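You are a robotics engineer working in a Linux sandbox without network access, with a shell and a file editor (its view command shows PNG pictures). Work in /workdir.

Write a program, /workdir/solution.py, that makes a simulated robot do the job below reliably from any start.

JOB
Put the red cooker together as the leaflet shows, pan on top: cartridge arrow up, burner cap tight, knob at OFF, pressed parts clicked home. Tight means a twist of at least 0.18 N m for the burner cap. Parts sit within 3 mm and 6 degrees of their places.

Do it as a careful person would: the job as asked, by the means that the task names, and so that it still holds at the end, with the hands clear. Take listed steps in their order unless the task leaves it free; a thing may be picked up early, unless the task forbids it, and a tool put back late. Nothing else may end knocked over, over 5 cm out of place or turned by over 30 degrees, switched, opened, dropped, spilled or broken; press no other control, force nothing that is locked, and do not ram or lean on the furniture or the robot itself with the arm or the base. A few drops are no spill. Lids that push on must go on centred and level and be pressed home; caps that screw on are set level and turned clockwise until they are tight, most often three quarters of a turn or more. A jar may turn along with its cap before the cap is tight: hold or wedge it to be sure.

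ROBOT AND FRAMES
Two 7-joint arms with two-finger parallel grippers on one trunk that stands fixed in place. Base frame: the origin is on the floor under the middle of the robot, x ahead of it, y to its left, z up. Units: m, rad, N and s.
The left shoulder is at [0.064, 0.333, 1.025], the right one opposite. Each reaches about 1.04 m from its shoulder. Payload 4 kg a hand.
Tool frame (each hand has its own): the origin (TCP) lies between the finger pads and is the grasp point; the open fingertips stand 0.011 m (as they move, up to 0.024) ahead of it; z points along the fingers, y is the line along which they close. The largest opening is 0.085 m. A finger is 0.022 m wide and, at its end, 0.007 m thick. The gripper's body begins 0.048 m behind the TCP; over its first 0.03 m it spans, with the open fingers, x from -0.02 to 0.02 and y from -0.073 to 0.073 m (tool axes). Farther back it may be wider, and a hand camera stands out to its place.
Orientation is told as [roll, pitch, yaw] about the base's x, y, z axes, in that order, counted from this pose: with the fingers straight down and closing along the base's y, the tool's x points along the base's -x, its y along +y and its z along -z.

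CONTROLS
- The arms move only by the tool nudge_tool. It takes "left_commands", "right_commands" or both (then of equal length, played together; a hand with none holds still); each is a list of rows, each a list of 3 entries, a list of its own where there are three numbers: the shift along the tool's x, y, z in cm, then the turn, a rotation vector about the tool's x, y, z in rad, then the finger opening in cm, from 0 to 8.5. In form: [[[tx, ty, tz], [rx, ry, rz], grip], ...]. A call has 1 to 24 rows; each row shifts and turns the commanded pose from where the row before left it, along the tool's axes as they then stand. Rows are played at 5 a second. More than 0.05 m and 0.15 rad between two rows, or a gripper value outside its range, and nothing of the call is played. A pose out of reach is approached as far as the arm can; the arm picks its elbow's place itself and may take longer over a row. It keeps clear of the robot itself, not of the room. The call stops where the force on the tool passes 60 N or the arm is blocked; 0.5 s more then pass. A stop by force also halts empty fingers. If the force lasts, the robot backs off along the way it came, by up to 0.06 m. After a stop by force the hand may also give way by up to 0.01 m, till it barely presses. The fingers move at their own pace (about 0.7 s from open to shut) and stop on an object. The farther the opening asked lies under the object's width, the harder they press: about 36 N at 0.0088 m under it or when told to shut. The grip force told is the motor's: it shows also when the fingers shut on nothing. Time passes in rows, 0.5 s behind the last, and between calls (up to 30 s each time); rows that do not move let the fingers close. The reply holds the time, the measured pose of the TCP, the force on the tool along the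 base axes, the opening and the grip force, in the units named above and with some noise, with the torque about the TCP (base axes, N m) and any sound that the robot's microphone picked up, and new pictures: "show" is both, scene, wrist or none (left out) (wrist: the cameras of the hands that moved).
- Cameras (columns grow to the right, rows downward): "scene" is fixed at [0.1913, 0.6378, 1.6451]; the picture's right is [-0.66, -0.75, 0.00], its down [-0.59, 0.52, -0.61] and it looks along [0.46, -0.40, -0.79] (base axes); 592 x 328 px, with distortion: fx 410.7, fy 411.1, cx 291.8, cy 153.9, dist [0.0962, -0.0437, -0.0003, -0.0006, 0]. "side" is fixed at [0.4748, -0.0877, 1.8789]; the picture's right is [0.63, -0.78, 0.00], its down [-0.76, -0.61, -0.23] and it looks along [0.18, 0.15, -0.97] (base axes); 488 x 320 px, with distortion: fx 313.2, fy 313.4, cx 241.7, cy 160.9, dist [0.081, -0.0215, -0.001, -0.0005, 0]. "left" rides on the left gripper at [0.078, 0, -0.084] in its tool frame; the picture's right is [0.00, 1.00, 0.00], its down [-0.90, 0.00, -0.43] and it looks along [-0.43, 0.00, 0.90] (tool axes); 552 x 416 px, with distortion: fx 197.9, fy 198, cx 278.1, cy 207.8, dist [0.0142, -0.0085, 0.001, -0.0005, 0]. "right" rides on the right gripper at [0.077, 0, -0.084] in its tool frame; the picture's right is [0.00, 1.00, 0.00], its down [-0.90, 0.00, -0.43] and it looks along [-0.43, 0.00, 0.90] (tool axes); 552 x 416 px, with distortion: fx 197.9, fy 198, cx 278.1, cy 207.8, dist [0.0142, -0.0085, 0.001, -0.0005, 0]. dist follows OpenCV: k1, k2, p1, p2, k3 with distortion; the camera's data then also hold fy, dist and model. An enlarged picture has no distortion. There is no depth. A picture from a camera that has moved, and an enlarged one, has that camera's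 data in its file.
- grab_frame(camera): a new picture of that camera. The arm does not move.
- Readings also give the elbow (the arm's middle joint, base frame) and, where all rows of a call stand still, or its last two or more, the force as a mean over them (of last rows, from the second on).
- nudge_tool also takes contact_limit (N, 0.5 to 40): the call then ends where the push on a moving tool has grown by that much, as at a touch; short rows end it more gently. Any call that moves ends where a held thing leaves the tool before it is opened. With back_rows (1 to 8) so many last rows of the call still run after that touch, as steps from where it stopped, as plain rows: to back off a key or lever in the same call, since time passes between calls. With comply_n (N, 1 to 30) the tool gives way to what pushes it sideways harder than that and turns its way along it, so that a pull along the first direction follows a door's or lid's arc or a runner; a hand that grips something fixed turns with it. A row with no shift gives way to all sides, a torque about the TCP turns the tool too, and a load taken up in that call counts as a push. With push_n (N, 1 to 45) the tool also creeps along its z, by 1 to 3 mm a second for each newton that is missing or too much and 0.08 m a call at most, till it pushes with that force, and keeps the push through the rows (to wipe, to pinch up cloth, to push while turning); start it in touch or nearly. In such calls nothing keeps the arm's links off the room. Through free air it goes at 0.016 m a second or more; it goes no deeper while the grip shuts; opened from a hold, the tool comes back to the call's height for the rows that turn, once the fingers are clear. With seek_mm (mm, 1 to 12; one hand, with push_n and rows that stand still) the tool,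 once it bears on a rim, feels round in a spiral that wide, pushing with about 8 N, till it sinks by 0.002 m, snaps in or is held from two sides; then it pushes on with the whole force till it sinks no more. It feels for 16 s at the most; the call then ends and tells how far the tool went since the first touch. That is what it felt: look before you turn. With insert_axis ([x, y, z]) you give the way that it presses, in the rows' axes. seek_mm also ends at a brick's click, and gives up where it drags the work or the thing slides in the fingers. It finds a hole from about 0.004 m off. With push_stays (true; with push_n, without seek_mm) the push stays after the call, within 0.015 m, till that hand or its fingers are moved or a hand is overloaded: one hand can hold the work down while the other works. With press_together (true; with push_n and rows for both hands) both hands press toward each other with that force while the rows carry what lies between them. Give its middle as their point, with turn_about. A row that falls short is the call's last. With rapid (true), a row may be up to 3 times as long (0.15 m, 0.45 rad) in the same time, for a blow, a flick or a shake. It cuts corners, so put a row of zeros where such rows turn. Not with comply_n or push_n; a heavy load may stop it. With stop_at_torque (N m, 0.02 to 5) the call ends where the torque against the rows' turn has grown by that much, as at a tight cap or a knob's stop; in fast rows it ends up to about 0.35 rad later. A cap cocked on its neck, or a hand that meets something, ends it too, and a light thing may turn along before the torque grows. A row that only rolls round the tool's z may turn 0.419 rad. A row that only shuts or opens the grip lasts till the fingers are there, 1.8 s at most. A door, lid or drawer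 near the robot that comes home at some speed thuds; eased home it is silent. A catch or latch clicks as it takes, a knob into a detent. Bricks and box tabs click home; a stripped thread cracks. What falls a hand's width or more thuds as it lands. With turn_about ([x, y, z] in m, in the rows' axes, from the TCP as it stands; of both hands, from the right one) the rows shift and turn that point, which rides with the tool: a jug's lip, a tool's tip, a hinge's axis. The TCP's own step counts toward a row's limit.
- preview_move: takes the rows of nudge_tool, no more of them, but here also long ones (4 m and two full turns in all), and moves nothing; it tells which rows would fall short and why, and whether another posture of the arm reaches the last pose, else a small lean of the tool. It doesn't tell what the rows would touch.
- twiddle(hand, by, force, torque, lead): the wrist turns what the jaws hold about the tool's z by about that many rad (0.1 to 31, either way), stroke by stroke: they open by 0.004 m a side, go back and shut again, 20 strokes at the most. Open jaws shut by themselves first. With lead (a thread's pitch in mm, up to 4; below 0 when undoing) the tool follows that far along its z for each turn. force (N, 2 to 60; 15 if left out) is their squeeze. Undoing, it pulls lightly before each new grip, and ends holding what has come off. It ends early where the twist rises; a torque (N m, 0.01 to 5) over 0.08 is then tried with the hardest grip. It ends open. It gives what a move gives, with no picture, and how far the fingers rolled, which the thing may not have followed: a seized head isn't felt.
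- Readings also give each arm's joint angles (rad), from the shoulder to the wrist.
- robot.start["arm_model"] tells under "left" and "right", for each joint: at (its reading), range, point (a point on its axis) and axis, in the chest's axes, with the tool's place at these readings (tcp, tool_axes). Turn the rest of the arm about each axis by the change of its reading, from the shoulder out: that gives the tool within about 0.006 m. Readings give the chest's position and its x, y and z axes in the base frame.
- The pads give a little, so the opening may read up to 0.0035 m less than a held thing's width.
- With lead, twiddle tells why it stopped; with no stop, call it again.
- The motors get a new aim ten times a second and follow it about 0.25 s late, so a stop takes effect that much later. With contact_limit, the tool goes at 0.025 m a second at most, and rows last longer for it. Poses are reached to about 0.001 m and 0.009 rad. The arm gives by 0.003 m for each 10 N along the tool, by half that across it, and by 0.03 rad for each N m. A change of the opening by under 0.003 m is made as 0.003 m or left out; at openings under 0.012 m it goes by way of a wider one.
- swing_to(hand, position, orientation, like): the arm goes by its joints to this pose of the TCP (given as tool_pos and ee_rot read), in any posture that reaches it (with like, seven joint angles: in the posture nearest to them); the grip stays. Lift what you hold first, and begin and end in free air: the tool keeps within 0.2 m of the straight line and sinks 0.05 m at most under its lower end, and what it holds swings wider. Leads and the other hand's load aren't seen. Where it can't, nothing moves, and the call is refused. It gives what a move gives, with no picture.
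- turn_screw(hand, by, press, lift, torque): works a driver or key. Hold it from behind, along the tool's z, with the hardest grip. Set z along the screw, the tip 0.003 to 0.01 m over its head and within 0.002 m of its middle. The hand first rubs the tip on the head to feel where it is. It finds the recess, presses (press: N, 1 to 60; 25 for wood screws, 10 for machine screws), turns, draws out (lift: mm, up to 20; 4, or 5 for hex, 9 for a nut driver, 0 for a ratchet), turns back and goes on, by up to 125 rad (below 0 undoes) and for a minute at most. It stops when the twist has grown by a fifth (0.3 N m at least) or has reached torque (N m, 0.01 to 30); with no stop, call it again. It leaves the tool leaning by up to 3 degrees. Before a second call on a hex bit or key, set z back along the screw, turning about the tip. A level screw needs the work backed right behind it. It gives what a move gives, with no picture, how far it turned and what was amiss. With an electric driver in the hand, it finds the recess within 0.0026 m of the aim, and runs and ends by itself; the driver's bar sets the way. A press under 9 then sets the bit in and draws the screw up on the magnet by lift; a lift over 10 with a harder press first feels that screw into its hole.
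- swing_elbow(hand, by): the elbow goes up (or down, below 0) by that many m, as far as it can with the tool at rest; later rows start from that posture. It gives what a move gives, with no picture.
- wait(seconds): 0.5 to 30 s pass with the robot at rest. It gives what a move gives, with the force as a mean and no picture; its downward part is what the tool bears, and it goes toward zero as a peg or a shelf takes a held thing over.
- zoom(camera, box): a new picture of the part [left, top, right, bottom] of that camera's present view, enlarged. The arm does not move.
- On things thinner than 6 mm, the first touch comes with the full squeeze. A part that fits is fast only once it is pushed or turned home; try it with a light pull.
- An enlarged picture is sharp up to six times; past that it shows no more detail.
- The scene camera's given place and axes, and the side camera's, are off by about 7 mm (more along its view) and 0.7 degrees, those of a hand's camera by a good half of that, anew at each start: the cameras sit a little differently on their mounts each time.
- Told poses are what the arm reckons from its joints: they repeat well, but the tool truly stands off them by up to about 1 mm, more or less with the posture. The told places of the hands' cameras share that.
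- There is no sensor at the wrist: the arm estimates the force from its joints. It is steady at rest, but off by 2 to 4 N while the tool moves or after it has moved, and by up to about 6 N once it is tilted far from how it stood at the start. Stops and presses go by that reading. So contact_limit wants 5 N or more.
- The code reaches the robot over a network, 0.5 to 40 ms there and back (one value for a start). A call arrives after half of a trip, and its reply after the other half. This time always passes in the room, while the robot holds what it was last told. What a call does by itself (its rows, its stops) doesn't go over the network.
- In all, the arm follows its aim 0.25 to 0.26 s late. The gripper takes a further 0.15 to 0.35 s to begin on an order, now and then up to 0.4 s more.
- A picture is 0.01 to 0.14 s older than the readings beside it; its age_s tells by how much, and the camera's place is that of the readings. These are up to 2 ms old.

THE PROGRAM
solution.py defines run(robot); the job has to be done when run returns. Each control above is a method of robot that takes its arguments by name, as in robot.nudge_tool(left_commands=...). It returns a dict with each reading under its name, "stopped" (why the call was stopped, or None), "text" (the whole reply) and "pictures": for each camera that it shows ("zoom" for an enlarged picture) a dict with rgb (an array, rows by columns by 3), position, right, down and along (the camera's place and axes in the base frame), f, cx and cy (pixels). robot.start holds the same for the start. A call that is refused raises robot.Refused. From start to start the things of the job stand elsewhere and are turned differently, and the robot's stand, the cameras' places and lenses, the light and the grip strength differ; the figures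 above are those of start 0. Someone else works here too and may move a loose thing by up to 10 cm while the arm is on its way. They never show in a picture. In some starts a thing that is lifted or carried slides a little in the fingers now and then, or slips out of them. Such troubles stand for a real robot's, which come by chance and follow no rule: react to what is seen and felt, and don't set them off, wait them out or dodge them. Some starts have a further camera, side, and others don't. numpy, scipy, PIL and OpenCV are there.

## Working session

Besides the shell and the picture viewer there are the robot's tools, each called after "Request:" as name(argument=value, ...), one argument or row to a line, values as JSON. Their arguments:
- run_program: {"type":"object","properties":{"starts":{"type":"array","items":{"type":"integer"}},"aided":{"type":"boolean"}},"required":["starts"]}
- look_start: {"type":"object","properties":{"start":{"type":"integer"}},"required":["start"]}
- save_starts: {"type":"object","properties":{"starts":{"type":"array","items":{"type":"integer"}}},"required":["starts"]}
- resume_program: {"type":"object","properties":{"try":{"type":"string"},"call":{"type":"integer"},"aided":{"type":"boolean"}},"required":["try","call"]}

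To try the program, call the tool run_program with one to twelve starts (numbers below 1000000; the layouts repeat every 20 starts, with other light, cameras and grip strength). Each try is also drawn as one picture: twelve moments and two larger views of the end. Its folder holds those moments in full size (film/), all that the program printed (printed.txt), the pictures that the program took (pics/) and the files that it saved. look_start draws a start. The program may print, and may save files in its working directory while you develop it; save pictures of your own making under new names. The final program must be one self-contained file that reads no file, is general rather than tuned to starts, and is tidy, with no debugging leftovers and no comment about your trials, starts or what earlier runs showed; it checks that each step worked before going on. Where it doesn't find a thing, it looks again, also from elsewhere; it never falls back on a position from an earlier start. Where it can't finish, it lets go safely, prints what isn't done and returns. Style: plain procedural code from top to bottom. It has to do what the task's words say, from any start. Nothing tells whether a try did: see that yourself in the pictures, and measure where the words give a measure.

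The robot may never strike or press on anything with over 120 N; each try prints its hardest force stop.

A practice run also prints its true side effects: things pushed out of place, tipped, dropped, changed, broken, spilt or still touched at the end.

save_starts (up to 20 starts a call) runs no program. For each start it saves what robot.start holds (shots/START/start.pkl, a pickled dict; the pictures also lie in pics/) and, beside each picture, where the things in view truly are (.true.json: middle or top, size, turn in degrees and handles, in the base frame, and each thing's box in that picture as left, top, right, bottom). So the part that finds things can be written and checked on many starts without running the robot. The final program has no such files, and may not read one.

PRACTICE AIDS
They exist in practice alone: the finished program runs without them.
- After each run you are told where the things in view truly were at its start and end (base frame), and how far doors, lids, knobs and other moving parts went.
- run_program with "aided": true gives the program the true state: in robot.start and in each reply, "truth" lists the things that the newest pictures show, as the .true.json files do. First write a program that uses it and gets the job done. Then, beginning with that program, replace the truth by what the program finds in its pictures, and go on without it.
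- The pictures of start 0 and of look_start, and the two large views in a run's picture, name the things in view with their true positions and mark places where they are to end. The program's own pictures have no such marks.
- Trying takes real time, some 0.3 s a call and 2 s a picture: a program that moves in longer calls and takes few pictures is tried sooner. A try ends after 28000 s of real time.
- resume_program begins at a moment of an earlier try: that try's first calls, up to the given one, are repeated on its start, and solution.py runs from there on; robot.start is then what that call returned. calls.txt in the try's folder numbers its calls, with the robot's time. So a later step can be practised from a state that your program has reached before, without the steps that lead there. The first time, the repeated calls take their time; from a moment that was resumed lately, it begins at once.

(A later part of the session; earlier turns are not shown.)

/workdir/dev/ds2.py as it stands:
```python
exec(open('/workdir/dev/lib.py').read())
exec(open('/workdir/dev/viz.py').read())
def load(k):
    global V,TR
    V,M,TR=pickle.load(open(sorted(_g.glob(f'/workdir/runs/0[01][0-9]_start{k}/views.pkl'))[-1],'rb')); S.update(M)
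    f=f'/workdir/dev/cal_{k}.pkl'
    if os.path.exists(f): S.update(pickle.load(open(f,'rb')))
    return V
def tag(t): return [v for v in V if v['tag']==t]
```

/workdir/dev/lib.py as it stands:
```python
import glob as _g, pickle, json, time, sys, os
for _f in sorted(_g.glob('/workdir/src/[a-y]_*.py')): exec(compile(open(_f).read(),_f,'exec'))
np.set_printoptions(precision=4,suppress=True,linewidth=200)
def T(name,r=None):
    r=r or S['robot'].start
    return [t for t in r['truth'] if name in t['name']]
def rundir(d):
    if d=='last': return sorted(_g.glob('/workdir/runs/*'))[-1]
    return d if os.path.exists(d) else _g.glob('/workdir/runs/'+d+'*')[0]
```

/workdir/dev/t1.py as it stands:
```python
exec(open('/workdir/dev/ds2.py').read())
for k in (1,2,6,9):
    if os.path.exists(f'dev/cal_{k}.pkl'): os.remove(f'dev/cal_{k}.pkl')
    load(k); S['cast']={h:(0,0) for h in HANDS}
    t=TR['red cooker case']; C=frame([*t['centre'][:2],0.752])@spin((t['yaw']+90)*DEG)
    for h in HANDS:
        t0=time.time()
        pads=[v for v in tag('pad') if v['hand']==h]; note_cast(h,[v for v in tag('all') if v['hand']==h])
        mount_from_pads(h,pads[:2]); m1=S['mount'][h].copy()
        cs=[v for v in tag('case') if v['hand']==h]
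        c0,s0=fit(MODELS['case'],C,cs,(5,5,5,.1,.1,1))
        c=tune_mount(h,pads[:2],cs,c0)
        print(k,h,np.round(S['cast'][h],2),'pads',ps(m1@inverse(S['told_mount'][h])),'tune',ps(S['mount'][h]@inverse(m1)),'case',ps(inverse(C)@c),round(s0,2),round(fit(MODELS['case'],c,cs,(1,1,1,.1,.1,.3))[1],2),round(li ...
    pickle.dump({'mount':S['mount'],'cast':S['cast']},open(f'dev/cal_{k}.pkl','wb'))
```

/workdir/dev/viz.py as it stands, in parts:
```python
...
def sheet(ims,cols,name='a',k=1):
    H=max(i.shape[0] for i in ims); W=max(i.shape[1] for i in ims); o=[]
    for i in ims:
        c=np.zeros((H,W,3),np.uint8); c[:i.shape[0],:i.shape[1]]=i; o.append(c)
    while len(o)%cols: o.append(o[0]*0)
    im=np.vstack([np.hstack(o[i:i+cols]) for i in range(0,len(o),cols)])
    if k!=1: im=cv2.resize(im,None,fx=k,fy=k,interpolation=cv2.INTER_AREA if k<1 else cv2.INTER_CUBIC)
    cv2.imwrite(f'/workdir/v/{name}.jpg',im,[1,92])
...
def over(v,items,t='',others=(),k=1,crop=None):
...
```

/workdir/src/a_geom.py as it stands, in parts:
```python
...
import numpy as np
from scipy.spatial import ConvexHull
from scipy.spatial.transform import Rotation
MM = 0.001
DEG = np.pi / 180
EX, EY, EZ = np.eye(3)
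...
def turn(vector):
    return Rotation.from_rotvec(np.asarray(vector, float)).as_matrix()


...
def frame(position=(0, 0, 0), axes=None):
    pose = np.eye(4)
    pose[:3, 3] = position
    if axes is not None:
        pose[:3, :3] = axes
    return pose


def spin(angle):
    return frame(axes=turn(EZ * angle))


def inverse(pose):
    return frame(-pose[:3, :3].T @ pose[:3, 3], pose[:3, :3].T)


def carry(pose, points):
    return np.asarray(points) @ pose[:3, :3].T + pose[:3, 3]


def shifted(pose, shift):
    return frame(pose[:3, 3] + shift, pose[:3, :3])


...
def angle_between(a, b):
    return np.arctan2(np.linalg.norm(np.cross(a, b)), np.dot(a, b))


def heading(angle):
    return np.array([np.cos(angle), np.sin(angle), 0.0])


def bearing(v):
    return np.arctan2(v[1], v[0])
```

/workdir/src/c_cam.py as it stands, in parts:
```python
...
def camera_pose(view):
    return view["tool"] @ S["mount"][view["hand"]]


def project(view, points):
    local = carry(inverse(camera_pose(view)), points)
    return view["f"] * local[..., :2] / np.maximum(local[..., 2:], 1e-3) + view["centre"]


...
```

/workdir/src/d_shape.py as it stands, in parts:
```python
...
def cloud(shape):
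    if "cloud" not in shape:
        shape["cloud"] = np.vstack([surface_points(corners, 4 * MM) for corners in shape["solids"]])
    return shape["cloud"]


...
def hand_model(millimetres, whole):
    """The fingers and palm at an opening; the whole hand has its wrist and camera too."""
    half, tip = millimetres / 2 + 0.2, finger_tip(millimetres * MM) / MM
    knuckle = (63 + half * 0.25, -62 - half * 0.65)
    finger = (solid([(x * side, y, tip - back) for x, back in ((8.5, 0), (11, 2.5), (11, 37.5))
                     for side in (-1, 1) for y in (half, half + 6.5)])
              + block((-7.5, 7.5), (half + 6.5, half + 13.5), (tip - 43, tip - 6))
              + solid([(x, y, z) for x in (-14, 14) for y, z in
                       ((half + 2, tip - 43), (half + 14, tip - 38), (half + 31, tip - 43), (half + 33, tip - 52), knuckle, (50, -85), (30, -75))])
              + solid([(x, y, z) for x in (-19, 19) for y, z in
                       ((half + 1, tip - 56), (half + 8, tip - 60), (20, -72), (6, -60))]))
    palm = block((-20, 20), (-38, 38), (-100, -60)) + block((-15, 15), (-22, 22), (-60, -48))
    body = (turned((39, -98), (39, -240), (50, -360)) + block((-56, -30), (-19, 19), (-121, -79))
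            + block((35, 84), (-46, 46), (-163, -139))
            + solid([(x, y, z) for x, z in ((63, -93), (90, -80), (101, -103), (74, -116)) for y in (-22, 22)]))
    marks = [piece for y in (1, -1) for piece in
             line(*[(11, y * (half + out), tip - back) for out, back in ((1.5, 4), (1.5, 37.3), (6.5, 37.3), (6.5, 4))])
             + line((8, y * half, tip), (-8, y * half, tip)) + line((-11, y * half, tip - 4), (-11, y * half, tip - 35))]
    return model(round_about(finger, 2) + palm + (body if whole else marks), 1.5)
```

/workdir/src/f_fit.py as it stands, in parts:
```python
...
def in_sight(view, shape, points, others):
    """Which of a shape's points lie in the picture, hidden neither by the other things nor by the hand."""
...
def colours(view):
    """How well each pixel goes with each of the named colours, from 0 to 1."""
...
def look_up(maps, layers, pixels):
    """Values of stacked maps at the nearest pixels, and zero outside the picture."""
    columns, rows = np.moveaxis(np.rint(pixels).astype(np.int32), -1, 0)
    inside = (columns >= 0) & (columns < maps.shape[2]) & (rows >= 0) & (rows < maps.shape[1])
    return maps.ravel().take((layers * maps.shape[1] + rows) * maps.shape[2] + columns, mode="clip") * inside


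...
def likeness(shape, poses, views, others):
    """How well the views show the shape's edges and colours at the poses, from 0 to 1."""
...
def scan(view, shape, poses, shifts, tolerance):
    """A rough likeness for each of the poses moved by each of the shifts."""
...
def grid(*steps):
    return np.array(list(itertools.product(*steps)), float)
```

```bash
cd /workdir; sed -i 's/(1.5, 37.3), (6.5, 37.3)/(1.5, 37.45), (6.5, 37.45)/' src/d_shape.py; sed -i 's/from scipy.spatial import ConvexHull/from scipy.spatial import ConvexHull, cKDTree/' src/a_geom.py; python3 dev/t1.py >/dev/null
cat > src/h_find.py <<'E'


# ---------------------------------------------------------------- finding things

def yaws(count, span=360):
    return [turn(EZ * k * span * DEG / count) for k in range(count)]


def leaning(degrees, turns):
    return [turn(heading(k * np.pi / 4) * degrees * DEG) @ axes for k in range(8) for axes in turns]


def lying(count, rolls=1):
    return [yaw @ turn(EY * -np.pi / 2) @ roll for yaw in yaws(count) for roll in yaws(rolls)]


UPRIGHT, UPSIDE_DOWN = [np.eye(3)], [turn(EX * np.pi)]
# For each kind: its main colour, the step of the search (mm), and the ways it may rest.
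SEARCH = {"case": (RED, 8, yaws(60)), "plate": (DARK, 7, yaws(15, 90)), "hood": (RED, 6, yaws(36)),
          "cartridge": (ORANGE, 6, lying(30, 6) + yaws(4)), "pan": (DARK, 7, yaws(36) + leaning(35, yaws(24))),
          "prong": (LIGHT, 3, yaws(36) + [yaw @ turn(EX * side * np.pi / 2) for yaw in yaws(36) for side in (-1, 1)]),
          "drum": (LIGHT, 3, UPRIGHT + leaning(22, UPRIGHT) + lying(18)[:9]),
          "cap": (GOLD, 3, UPRIGHT + leaning(22, UPRIGHT)),
          "knob": (DARK, 3, yaws(18) + leaning(30, yaws(12)) + lying(18, 8)),
          "lever": (BLUE, 2.5, lying(18) + UPRIGHT + UPSIDE_DOWN + leaning(60, UPRIGHT) + leaning(120, UPRIGHT)),
          "pin": (LIGHT, 2.5, lying(24) + UPRIGHT)}
PRONGS = [f"prong {k + 1}" for k in range(4)]


def kind_of(thing):
    return thing.split()[0]


def shape_of(thing):
    return MODELS[kind_of(thing)]


def middle_of(thing):
    return carry(S["where"][thing], shape_of(thing)["middle"])


def others_than(*things):
    return [(shape_of(name), pose) for name, pose in S["where"].items() if name not in (*things, "board")]


def ground(points):
    """Height of the board or the table under each point."""
    board = S["where"]["board"]
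    beside = (abs(carry(inverse(board), points)[..., :2]) > [0.165, 0.46]).any(-1)
    return board[2, 3] - BOARD_THICKNESS * MM * beside


def support(points, thing):
    """Height of the highest broad thing under each point."""
    height = ground(points)
    for name in {"case", "plate", "hood"} & set(S["where"]) - {thing}:
        surface = carry(S["where"][name], cloud(shape_of(name)))
        _, near = cKDTree(surface[:, :2]).query(points[:, :2], 16, distance_upper_bound=3 * MM)
        height = np.maximum(height, np.r_[surface[:, 2], 0][near].max(1))
    return height


def resting(shape, axes):
    """The pose with these axes that rests on the origin."""
    return frame(-np.r_[(axes @ shape["middle"])[:2], (shape["corners"] @ axes[2]).min()], axes)


def guesses(thing, view, centre, half, on_top):
    """The likeliest rough poses of a thing within `half` of `centre`, with their scores."""
    shape, (colour, step, rests) = shape_of(thing), SEARCH[kind_of(thing)]
    places = centre + grid(*[np.arange(-reach, reach, step * MM) for reach in half], [0])
    places = places[in_sight(view, shape, places, ())]
    if len(places) == 0:
        return []
    places[:, 2] = support(places, thing)
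    middles = places + EZ * min(abs(shape["corners"] - shape["middle"]).max(0).min(), 0.03)
    size = view["f"] * shape["radius"] / np.linalg.norm(middles.mean(0) - camera_pose(view)[:3, 3])
    share = cv2.blur(colours(view)[colour], (int(1.4 * size) | 1,) * 2)
    likely = look_up(share[None], 0, project(view, middles)) > (0.02 if kind_of(thing) == "prong" else 0.06)
    places = places[likely & (on_top | (places[:, 2] < ground(places) + MM))]
    for name in set(PRONGS) & set(S["where"]) - {thing} if kind_of(thing) == "prong" else ():
        places = places[np.linalg.norm((places - middle_of(name))[:, :2], axis=1) > 0.015]
    if len(places) == 0:
        return []
    poses = [resting(shape, axes) for axes in rests]
    scores = scan(view, shape, poses, places, 0.7 * step * MM)
    return [(scores[k].max(), shifted(poses[k], places[scores[k].argmax()])) for k in np.argsort(-scores.max(1))[:12]]


def distinct(thing, scored, most):
    """The best poses that differ from each other."""
    kept, corners = [], shape_of(thing)["corners"]
    for item in sorted(scored, key=lambda item: -item[0]):
        apart = [np.linalg.norm(carry(item[1], corners) - carry(other[1], corners), axis=1).mean() for other in kept]
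        if min(apart, default=1) > 0.3 * shape_of(thing)["radius"]:
            kept.append(item)
    return kept[:most]


def spot_in(thing, views, centre, half, on_top=False):
    """The best pose that any one of the views shows, with its likeness."""
    scored = [(score, pose, view) for view in views for score, pose in guesses(thing, view, centre, half, on_top)]
    step = SEARCH[kind_of(thing)][1]
    fits = [fit(shape_of(thing), pose, [view], (step, step, 3, 10, 10, 10), others_than(thing), (1.5 * step, step, 2.5, 1.5))
            for _, pose, view in distinct(thing, scored, 5)]
    return max(fits, key=lambda found: found[1], default=(None, 0))


def other_ways(thing, pose):
    """Poses that look much like this one."""
    middle = shape_of(thing)["middle"]
    turns = {"pin": [EX], "lever": [EX], "knob": [EZ], "hood": [EZ], "prong": [EZ]}.get(kind_of(thing), [])
    return [pose @ frame(middle, turn(axis * np.pi)) @ frame(-middle) for axis in turns]


def best_pose(thing, views, centre, half, known=()):
    """The pose that agrees best with all of the views, and its likeness."""
    shape, others, step = shape_of(thing), others_than(thing), SEARCH[kind_of(thing)][1]
    scored = [guess for view in views for guess in guesses(thing, view, centre, (half, half), True)]
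    slack, reaches = (6, 6, 6, 15, 15, 15), (2 * step, 1.5 * step, step, 2, 1.5)
    fits = [fit(shape, pose, views, slack, others, reaches) for pose in [*known, *(item[1] for item in distinct(thing, scored, 6))]]
    pose, _ = max(fits, key=lambda found: found[1], default=(None, 0))
    if pose is None:
        return None, 0
    fits = [fit(shape, way, views, slack, others, (4, 2.5, 1.5)) for way in [pose, *other_ways(thing, pose)]]
    return max(fits, key=lambda found: found[1])


def board_pose(views, case):
    """The board, which the case stands on."""
    shape, shifts = MODELS["board"], grid(*[np.arange(-0.14, 0.14, 0.007)] * 2, [0])
    poses = [frame(case[:3, 3], turn(EZ * angle)) for angle in np.arange(-8, 9, 2) * DEG]
    scores = sum(scan(view, shape, poses, shifts, 6 * MM) for view in views)
    turned_by, moved_by = np.unravel_index(scores.argmax(), scores.shape)
    return fit(shape, shifted(poses[turned_by], shifts[moved_by]), views, (8, 8, 0.01, 0.01, 0.01, 2), others_than(), (12, 6, 3))
E
cat > dev/t3.py <<'E'
exec(open('/workdir/dev/ds2.py').read())
NM={'case':'red cooker case','board':'cooker board','plate':'square drip plate','hood':'cartridge hood','cartridge':'short orange cartridge','pan':'little custard pan','drum':'burner drum','cap':'burner cap','knob':'pointer knob','lever':'lever grip','pin':'spark pin'}
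def err(th,P):
    if P is None: return None
    m=carry(P,shape_of(th)['middle']); ts=[TR[NM[th]]] if th in NM else [t for n,t in TR.items() if 'prong' in n]
    t=min(ts,key=lambda t:np.linalg.norm(m-t['centre']))
    return f"{np.round((m-t['centre'])*1e3)} tilt {angle_between(P[:3,2],EZ)/DEG:.0f}/{t['tilt']} yaw x{bearing(P[:3,0])/DEG:.0f} z{bearing(P[:3,2])/DEG:.0f}/{t['yaw']}"
TAG={'pan':'custard'}
if __name__=='__main__':
  ims=[]
  for k in map(int,sys.argv[1:]):
    load(k); S['where']={'board':frame([0.69,0.1,0.75])}
    t0=time.time()
    P,s=spot_in('case',tag('all'),np.array([0.69,0.1,0.75]),(0.2,0.4)); print(k,'case',err('case',P),round(s,2),round(time.time()-t0,1))
    P,s=fit(MODELS['case'],P,[v for v in tag('case') if v['hand']=='left'],(5,5,5,1,1,1)); S['where']['case']=P
    B,s=board_pose(tag('all'),P); S['where']['board']=B; print('board',err('board',B),round(s,2),round(time.time()-t0,1))
    for n,(x,y) in zip(PRONGS,RACK):
        r=[fit(MODELS['prong'],B@frame([x*MM,y*MM,0])@spin(-np.pi/2),[v],(1,2,.5,2,1,2),others_than(n),(3,1.5)) for v in tag('tile')]
        P,s=max(r,key=lambda r:r[1]); S['where'][n]=P; print(n,err(n,P),round(s,2))
    for th in ('plate','hood','cartridge','pan','drum','cap','knob','lever','pin'):
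        t0=time.time()
        P,s=spot_in(th,tag('all') if MODELS[th]['radius']>0.06 else tag('tile'),B[:3,3],(0.225,0.62)); t1=time.time()
        if P is not None: S['where'][th]=P
        vs=tag(TAG.get(th,th))
        Q,q=best_pose(th,vs,middle_of(th)*[1,1,0]+[0,0,B[2,3]],0.04,[P])
        alt=[round(fit(MODELS[th],w,vs,(3,3,3,5,5,5),others_than(th))[1],2) for w in other_ways(th,Q)]
        print(th,err(th,P),round(s,2),round(t1-t0,1),'|',err(th,Q),round(q,2),alt,round(time.time()-t1,1))
        S['where'][th]=Q
        ims.append(over(vs[1],[(th,Q)],f'{k} {q:.2f}',others_than(th),k=2,crop=200))
  sheet(ims,9)
E
python3 dev/t3.py 1 2 6 9
```

```text
1 case [-1.  0. -3.] tilt 4/0 yaw x-1 z-99/-90.0 0.69 2.1
board [  1.  -0. -17.] tilt 0/0 yaw x0 z82/-90.0 0.66 2.4
prong 1 [0. 0. 0.] tilt 1/0 yaw x-90 z-180/-90.0 0.92
prong 2 [ 0. -0.  0.] tilt 1/0 yaw x-90 z-155/-90.0 0.78
prong 3 [-0.  0.  0.] tilt 1/0 yaw x-90 z-86/-90.0 0.77
prong 4 [ 0. -0.  0.] tilt 1/0 yaw x-90 z176/-90.0 0.76
plate [0. 0. 0.] tilt 1/0 yaw x73 z28/-17.0 0.9 0.8 | [-0.  0.  1.] tilt 1/0 yaw x74 z-41/-17.0 0.75 [] 0.5
hood [ 1. -1. -1.] tilt 0/0 yaw x0 z165/90.0 0.86 0.9 | [ 0. -0. -1.] tilt 0/0 yaw x180 z86/90.0 0.81 [0.79] 0.4
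cartridge [ 1. -2. -1.] tilt 89/90 yaw x124 z-90/180.0 0.74 1.0 | [ 0.  0. -0.] tilt 90/90 yaw x-178 z-90/180.0 0.76 [] 0.8
pan [-233.  451.    5.] tilt 4/37 yaw x89 z-179/-161.0 0.38 5.6 | [-233.  451.    5.] tilt 4/37 yaw x89 z-179/-161.0 0.0 [] 0.0
drum [-5.  4. -6.] tilt 17/0 yaw x2 z-42/87.0 0.84 2.1 | [-0.  0. -0.] tilt 1/0 yaw x-7 z-106/87.0 0.78 [] 0.4
cap [2. 2. 9.] tilt 13/0 yaw x-4 z38/-90.0 0.78 0.6 | [-0.  0.  2.] tilt 1/0 yaw x11 z-174/-90.0 0.74 [] 0.3
knob [-1.  1. -1.] tilt 89/90 yaw x43 z173/83.0 0.73 11.6 | [ 0.  1. -1.] tilt 90/90 yaw x83 z173/83.0 0.69 [0.48] 1.2
lever [-1. -3. -4.] tilt 83/87 yaw x-116 z63/-33.0 0.67 0.7 | [ 1. -0. -1.] tilt 88/87 yaw x-131 z62/-33.0 0.58 [0.51] 0.4
pin [-6.  3. -4.] tilt 95/79 yaw x156 z147/-169.0 0.7 2.0 | [0. 0. 1.] tilt 79/79 yaw x145 z-30/-169.0 0.85 [0.77] 0.5
2 case [-2.  0. -5.] tilt 5/0 yaw x1 z-27/-90.0 0.63 2.0
board [  1.   0. -23.] tilt 0/0 yaw x-1 z-175/-90.0 0.53 2.2
prong 1 [ 0.  2. -6.] tilt 2/0 yaw x-91 z-171/-90.0 0.77
prong 2 [ 1.  2. -6.] tilt 1/0 yaw x-90 z-157/-90.0 0.61
prong 3 [ 1.  2. -6.] tilt 1/0 yaw x-90 z40/-90.0 0.71
prong 4 [ 2.  2. -6.] tilt 1/0 yaw x-90 z-147/-90.0 0.64
plate [ 1. -1. -2.] tilt 1/0 yaw x89 z155/-90.0 0.71 0.6 | [ 0. -1.  1.] tilt 1/0 yaw x89 z-11/-90.0 0.7 [] 0.4
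hood [ 1. -2. -3.] tilt 1/0 yaw x-0 z150/90.0 0.84 0.8 | [ 0.  1. -0.] tilt 0/0 yaw x180 z-116/90.0 0.76 [0.73] 0.5
cartridge [-1. -5. -5.] tilt 88/90 yaw x124 z-91/180.0 0.67 1.2 | [-0.  1.  0.] tilt 90/90 yaw x-172 z-91/180.0 0.72 [] 0.9
pan [ 28. 727.  17.] tilt 37/40 yaw x51 z2/-5.0 0.41 5.5 | [ 28. 727.  17.] tilt 37/40 yaw x51 z2/-5.0 0.0 [] 0.0
drum [-2.  1. -5.] tilt 9/0 yaw x-2 z-55/-172.0 0.87 2.2 | [-0. -0. -1.] tilt 1/0 yaw x3 z-95/-172.0 0.7 [] 0.4
cap [-2. -1. -4.] tilt 25/26 yaw x2 z-180/41.0 0.82 0.6 | [-1. -0.  2.] tilt 25/26 yaw x5 z-180/41.0 0.75 [] 0.3
knob [ -6.   9. -17.] tilt 1/0 yaw x-171 z102/-79.0 0.62 10.7 | [0. 0. 1.] tilt 2/0 yaw x-169 z-147/-79.0 0.61 [0.41] 1.0
lever [-3. -0. -5.] tilt 5/0 yaw x-1 z-15/89.0 0.65 0.8 | [-1. -1.  0.] tilt 1/0 yaw x-1 z-180/89.0 0.66 [0.52] 0.5
pin [ -4.   3. -11.] tilt 84/78 yaw x176 z-5/-113.0 0.81 2.3 | [-1.  0.  0.] tilt 77/78 yaw x174 z-6/-113.0 0.86 [0.77] 0.5
6 case [ 0. -0.  1.] tilt 0/0 yaw x-0 z-96/-91.0 0.73 2.0
board [  0.   0. -17.] tilt 0/0 yaw x-0 z79/-91.0 0.65 2.3
prong 1 [ 2. -1. -0.] tilt 2/0 yaw x-90 z173/-91.0 0.88
prong 2 [ 1. -1. -0.] tilt 1/0 yaw x-90 z-58/-91.0 0.62
prong 3 [ 1. -0. -0.] tilt 0/0 yaw x-91 z107/-91.0 0.66
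prong 4 [ 1. -1.  0.] tilt 1/0 yaw x-90 z-168/-91.0 0.68
plate [ 1.  1. -1.] tilt 0/0 yaw x23 z23/-158.0 0.81 0.7 | [-0.  0.  1.] tilt 1/0 yaw x22 z12/-158.0 0.76 [] 0.5
hood [ 1. -2. -3.] tilt 1/0 yaw x-0 z134/89.0 0.82 0.8 | [0. 1. 0.] tilt 0/0 yaw x179 z173/89.0 0.81 [0.79] 0.4
cartridge [ 1. -0. -1.] tilt 89/90 yaw x142 z-90/179.0 0.71 1.0 | [0. 0. 1.] tilt 90/90 yaw x-177 z-91/179.0 0.76 [] 0.8
pan [ 1. -1. -1.] tilt 2/0 yaw x-73 z33/-73.0 0.55 5.5 | [1. 0. 1.] tilt 0/0 yaw x-72 z-150/-73.0 0.69 [] 1.1
drum [-2.  1. -5.] tilt 13/16 yaw x-0 z100/30.0 0.7 2.1 | [-0.  1. -1.] tilt 14/16 yaw x11 z106/30.0 0.69 [] 0.4
cap [-0. -2. -3.] tilt 12/0 yaw x1 z41/-91.0 0.75 0.6 | [-0. -0.  1.] tilt 1/0 yaw x10 z-173/-91.0 0.66 [] 0.3
knob [ 1. -2. -1.] tilt 21/29 yaw x117 z165/-148.0 0.62 10.7 | [ 0. -1.  1.] tilt 29/29 yaw x115 z180/-148.0 0.57 [0.35] 1.2
lever [-1. -0. -3.] tilt 90/90 yaw x119 z-90/-91.0 0.67 0.8 | [ 0.  1. -1.] tilt 89/90 yaw x5 z-91/-91.0 0.58 [0.48] 0.5
pin [ 0.  0. -1.] tilt 89/90 yaw x-144 z54/144.0 0.74 2.1 | [-0. -0.  1.] tilt 89/90 yaw x162 z54/144.0 0.73 [0.64] 0.4
9 case [-2. -0. -5.] tilt 3/0 yaw x0 z-103/-89.0 0.69 2.1
board [  0.  -1. -18.] tilt 0/0 yaw x1 z88/-89.0 0.63 2.4
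prong 1 [ 0. -1. -1.] tilt 0/0 yaw x-89 z90/-89.0 0.91
prong 2 [ 1. -1. -1.] tilt 1/0 yaw x-89 z-145/-89.0 0.71
prong 3 [ 0. -1. -1.] tilt 1/0 yaw x-89 z-51/-89.0 0.69
prong 4 [ 1. -2. -1.] tilt 0/0 yaw x-89 z148/-89.0 0.74
plate [ 0. -1. -1.] tilt 1/0 yaw x91 z57/-89.0 0.84 0.6 | [-0. -1.  1.] tilt 1/0 yaw x1 z-11/-89.0 0.76 [] 0.4
hood [ 0. -2. -2.] tilt 1/0 yaw x-179 z166/91.0 0.87 0.8 | [ 0. -1. -1.] tilt 0/0 yaw x-179 z166/91.0 0.77 [0.75] 0.5
cartridge [-1. -2. -2.] tilt 89/90 yaw x-180 z-90/-179.0 0.65 0.9 | [-0. -1. -0.] tilt 90/90 yaw x-162 z-89/-179.0 0.69 [] 0.8
pan [ 1. -1. -2.] tilt 1/0 yaw x-157 z-172/-158.0 0.52 4.7 | [ 0. -1. -1.] tilt 0/0 yaw x-158 z-80/-158.0 0.64 [] 1.1
drum [-0. -0. -2.] tilt 20/21 yaw x-1 z89/3.0 0.77 2.5 | [ 0. -1. -0.] tilt 20/21 yaw x2 z91/3.0 0.7 [] 0.4
cap [ 3. -0.  7.] tilt 23/0 yaw x3 z2/-105.0 0.76 0.6 | [-1. -1.  1.] tilt 2/0 yaw x-4 z-163/-105.0 0.72 [] 0.3
knob [-1. -2. -3.] tilt 1/0 yaw x-45 z12/47.0 0.61 7.7 | [-0. -1.  0.] tilt 0/0 yaw x-44 z-66/47.0 0.58 [0.41] 1.0
lever [-0. -3.  3.] tilt 62/90 yaw x-8 z-100/71.0 0.58 0.7 | [-0. -0. -2.] tilt 92/90 yaw x125 z63/71.0 0.63 [0.57] 0.5
pin [ 0. -3. -5.] tilt 82/90 yaw x56 z-127/151.0 0.75 2.4 | [-0. -1.  0.] tilt 89/90 yaw x-31 z-126/151.0 0.7 [0.5] 0.4
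```

View /workdir/v/a.jpg

```text
read_image /workdir/v/a.jpg failed: ret.returncode=1, ret.stderr=b'convert: the picture is 9936x3336 pixels; each side may be at most 4096\n'
```

```bash
cd /workdir; ls; wc -l src/*.py dev/*.py
```

```text
dev
pics
runs
shots
solution.py
src
start0
v
   78 src/a_geom.py
  114 src/b_arm.py
   66 src/c_cam.py
  125 src/d_shape.py
   99 src/e_parts.py
  249 src/f_fit.py
   55 src/g_cal.py
  135 src/h_find.py
   44 dev/ba.py
   39 dev/base.py
   43 dev/collect.py
   11 dev/ds.py
    9 dev/ds2.py
    9 dev/lib.py
   27 dev/mm.py
   23 dev/mont.py
   60 dev/refine.py
   14 dev/t1.py
   24 dev/t2.py
   30 dev/t3.py
   49 dev/viz.py
 1303 total
```

```bash
cd /workdir; cat src/a_geom.py src/b_arm.py src/c_cam.py
```

```text
"""Put the small gas cooker together as its leaflet shows."""
import functools
import itertools

import cv2
import numpy as np
from scipy.spatial import ConvexHull, cKDTree
from scipy.spatial.transform import Rotation

MM = 0.001
DEG = np.pi / 180
EX, EY, EZ = np.eye(3)
STILL = np.eye(4)
HANDS = ("left", "right")
FINGERS_DOWN = np.diag([-1.0, 1.0, -1.0])


# ---------------------------------------------------------------- poses

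def unit(v):
    v = np.asarray(v, float)
    return v / (np.linalg.norm(v, axis=-1, keepdims=True) + 1e-12)


def wrap(angle):
    return (angle + np.pi) % (2 * np.pi) - np.pi


def turn(vector):
    return Rotation.from_rotvec(np.asarray(vector, float)).as_matrix()


def turn_vector(matrix):
    return Rotation.from_matrix(matrix[:3, :3]).as_rotvec()


def frame(position=(0, 0, 0), axes=None):
    pose = np.eye(4)
    pose[:3, 3] = position
    if axes is not None:
        pose[:3, :3] = axes
    return pose


def spin(angle):
    return frame(axes=turn(EZ * angle))


def inverse(pose):
    return frame(-pose[:3, :3].T @ pose[:3, 3], pose[:3, :3].T)


def carry(pose, points):
    return np.asarray(points) @ pose[:3, :3].T + pose[:3, 3]


def shifted(pose, shift):
    return frame(pose[:3, 3] + shift, pose[:3, :3])


def swing(a, b):
    """The shortest rotation that takes direction a to direction b."""
    axis = np.cross(a, b)
    if np.linalg.norm(axis) < 1e-9:
        return np.eye(3) if np.dot(a, b) > 0 else turn(np.pi * unit(np.cross(a, [0.6, 0.8, 0.1])))
    return turn(unit(axis) * np.arctan2(np.linalg.norm(axis), np.dot(a, b)))


def angle_between(a, b):
    return np.arctan2(np.linalg.norm(np.cross(a, b)), np.dot(a, b))


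def heading(angle):
    return np.array([np.cos(angle), np.sin(angle), 0.0])


def bearing(v):
    return np.arctan2(v[1], v[0])


# ---------------------------------------------------------------- arms

S = {}
UPPER_ARM, FOREARM, WRIST_TO_TCP = 0.4208, 0.3143, 0.3095


def call(name, **arguments):
    reply = getattr(S["robot"], name)(**arguments)
    S["read"].update({key: value for key, value in reply.items() if key != "pictures"})
    return reply


def tool_pose(hand):
    read = S["read"]
    axes = Rotation.from_euler("xyz", read[hand + "_ee_rot"]).as_matrix() @ FINGERS_DOWN
    return frame(read[hand + "_tool_pos"], axes)


def opening(hand):
    return S["read"][hand + "_width"]


def force(hand):
    return np.array(S["read"][hand + "_contact_force"])


def shoulder(hand):
    return np.array(S["robot"].start["arm_model"][hand]["point"][1]) + S["read"]["chest position"]


def reach_margin(hand, poses):
    """Above zero where the arm, elbow up, can hold a tool pose; 1 is ample."""
    along = poses[..., :3, 2]
    line = poses[..., :3, 3] - WRIST_TO_TCP * along - shoulder(hand)
    stretch, way = np.linalg.norm(line, axis=-1), unit(line)
    cosine = (UPPER_ARM ** 2 + stretch ** 2 - FOREARM ** 2) / (2 * UPPER_ARM * stretch)
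    lift = np.arccos(np.clip(cosine, -1, 1))[..., None]
    elbow = UPPER_ARM * (np.cos(lift) * way + np.sin(lift) * unit(EZ - way[..., 2:] * way))
    x, y, z = np.moveaxis(np.einsum("...i,...ij->...j", unit(line - elbow), poses[..., :3, :3]), -1, 0)
    bend, roll = np.arctan2(np.hypot(x, y), z), np.arctan2(y, x)
    return np.min([(0.734 - stretch) / 0.04, (stretch - 0.3) / 0.05, (1.98 - bend) / 0.25,
                   (bend - 0.4) / 0.3, (2.75 - abs(roll)) / 0.5], axis=0).clip(max=1)


def joints_for(hand, pose):
    """Joint angles for a tool pose, with the elbow up."""
    model = S["robot"].start["arm_model"][hand]
    target = shifted(pose, -np.array(S["read"]["chest position"]))
    axes = np.array(model["axis"])
    angles = np.array([0, 0.5, 0, 1.3, 0, 1.3, 0.0])
    angles[0] = axes[0][2] * bearing(pose[:3, 3] - shoulder(hand))
    for _ in range(60):
        chain, lines = np.eye(4), []
        for point, axis, change in zip(model["point"], axes, angles - model["at"]):
            lines.append((carry(chain, point), chain[:3, :3] @ axis))
            chain = chain @ frame(point, turn(axis * change)) @ frame(-np.array(point))
        tool = chain @ frame(model["tcp"], np.array(model["tool_axes"]).T)
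        error = np.r_[target[:3, 3] - tool[:3, 3], 0.3 * turn_vector(target @ inverse(tool))]
        slope = np.array([np.r_[np.cross(a, tool[:3, 3] - p), 0.3 * a] for p, a in lines]).T
        slope[:, 2] = 0
        step = slope.T @ np.linalg.solve(slope @ slope.T + 1e-3 * np.eye(6), error)
        angles += np.clip(step, -0.3, 0.3)
    return wrap(angles)


def swing_arm(hand, pose):
    orientation = Rotation.from_matrix(pose[:3, :3] @ FINGERS_DOWN).as_euler("xyz")
    call("swing_to", hand=hand, position=pose[:3, 3].tolist(), orientation=orientation.tolist(),
         like=joints_for(hand, pose).tolist())


def lean_and_twist(hand, pose):
    """The tool's lean from straight down, and its twist counted round the wrist's free range."""
    lean = swing(-EZ, pose[:3, 2])
    middle = bearing(pose[:3, 3] - WRIST_TO_TCP * pose[:3, 2] - shoulder(hand))
    return turn_vector(lean), middle + wrap(bearing(lean.T @ pose[:3, 0]) - middle)


def tool_axes(lean, twist):
    """Axes of a tool whose camera side points to `twist` before it is leant."""
    return turn(lean) @ turn(EZ * (twist + np.pi)) @ FINGERS_DOWN


def path_between(hand, a, b, step=0.04, twist_step=0.13):
    (lean_a, twist_a), (lean_b, twist_b) = lean_and_twist(hand, a), lean_and_twist(hand, b)
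    count = int(np.ceil(max(np.linalg.norm(b[:3, 3] - a[:3, 3]) / step, 1e-6,
                            (np.linalg.norm(lean_b - lean_a) + abs(twist_b - twist_a)) / twist_step)))
    return [frame(a[:3, 3] + t * (b[:3, 3] - a[:3, 3]),
                  tool_axes(lean_a + t * (lean_b - lean_a), twist_a + t * (twist_b - twist_a)))
            for t in np.arange(1, count + 1) / count]


def play(hand, steps, **options):
    """Play steps, each a pose in the axes of the one before, until they end or the arm is stopped."""
    rows = [[(100 * step[:3, 3]).tolist(), turn_vector(step).tolist(), 100 * S["grip"][hand]] for step in steps]
    for first in range(0, len(rows), 24):
        reply = call("nudge_tool", **{hand + "_commands": rows[first:first + 24]}, **options)
        if reply["stopped"]:
            break
    return reply


def move(hand, *goals, step=0.04, rest=1, **options):
    poses = [tool_pose(hand)]
    for goal in goals:
        poses += path_between(hand, poses[-1], goal, step)
    return play(hand, [inverse(a) @ b for a, b in zip(poses, poses[1:])] + [STILL] * rest, **options)


def set_grip(hand, width):
    S["grip"][hand] = float(np.clip(width, 0, 0.085))
    return play(hand, [STILL])


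# ---------------------------------------------------------------- hand cameras

def told_camera(picture):
    axes = np.array([picture["right"], picture["down"], picture["along"]]).T
    return frame(picture["position"], Rotation.from_matrix(axes).as_matrix())


def begin(robot):
    S.clear()
    S.update(robot=robot, read=dict(robot.start), grip={}, told_mount={}, mount={}, lens={}, cast={}, where={}, seated={})
    for hand in HANDS:
        picture = robot.start["pictures"][hand]
        S["grip"][hand], S["cast"][hand] = 0.085, (0, 0)
        S["told_mount"][hand] = inverse(tool_pose(hand)) @ told_camera(picture)
        S["mount"][hand] = S["told_mount"][hand].copy()
        S["lens"][hand] = {key: picture[key] for key in ("f", "cx", "cy")}
        S["lens"][hand]["size"] = np.array(picture["rgb"].shape[1::-1])


def camera_pose(view):
    return view["tool"] @ S["mount"][view["hand"]]


def project(view, points):
    local = carry(inverse(camera_pose(view)), points)
    return view["f"] * local[..., :2] / np.maximum(local[..., 2:], 1e-3) + view["centre"]


def rays(view, pixels):
    flat = (np.asarray(pixels, float) - view["centre"]) / view["f"]
    return unit(np.concatenate([flat, np.ones_like(flat[..., :1])], -1)) @ camera_pose(view)[:3, :3].T


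def on_level(view, pixels, height):
    eye, way = camera_pose(view)[:3, 3], rays(view, pixels)
    return eye + way * (height - eye[2]) / np.minimum(way[..., 2:], -1e-3)


def look(hand, points):
    """An enlarged picture that just holds the points."""
    lens = S["lens"][hand]
    local = carry(inverse(tool_pose(hand) @ S["told_mount"][hand]), np.reshape(points, (-1, 3)))
    pixels = lens["f"] * local[:, :2] / np.maximum(local[:, 2:], 0.01) + [lens["cx"], lens["cy"]]
    low, high = np.clip(pixels.min(0), 0, lens["size"]), np.clip(pixels.max(0), 0, lens["size"])
    half = lens["size"] / 2 * np.clip(((high - low) / lens["size"]).max(), 1 / 6, 0.9)
    middle = np.clip((low + high) / 2, half, lens["size"] - half)
    box = [int(round(value)) for value in (*(middle - half), *(middle + half))]
    picture = S["robot"].zoom(camera=hand, box=box)["pictures"]["zoom"]
    return {"hand": hand, "rgb": picture["rgb"], "f": picture["f"],
            "centre": np.array([picture["cx"], picture["cy"]]), "opening": opening(hand),
            "tool": tool_pose(hand)}


def ball(centre, radius):
    return np.asarray(centre) + radius * np.vstack([np.eye(3), -np.eye(3)])


def looking_pose(hand, target, distance, slant, azimuth, twist):
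    """Tool pose whose camera sees the target from `azimuth`, `slant` off the vertical."""
    mount = S["mount"][hand]
    sight = -(np.cos(slant) * EZ + np.sin(slant) * heading(azimuth))
    axes = tool_axes(np.zeros(3), twist)
    axes = swing(axes @ mount[:3, 2], sight) @ axes
    return frame(np.asarray(target) - distance * sight - axes @ mount[:3, 3], axes)
```

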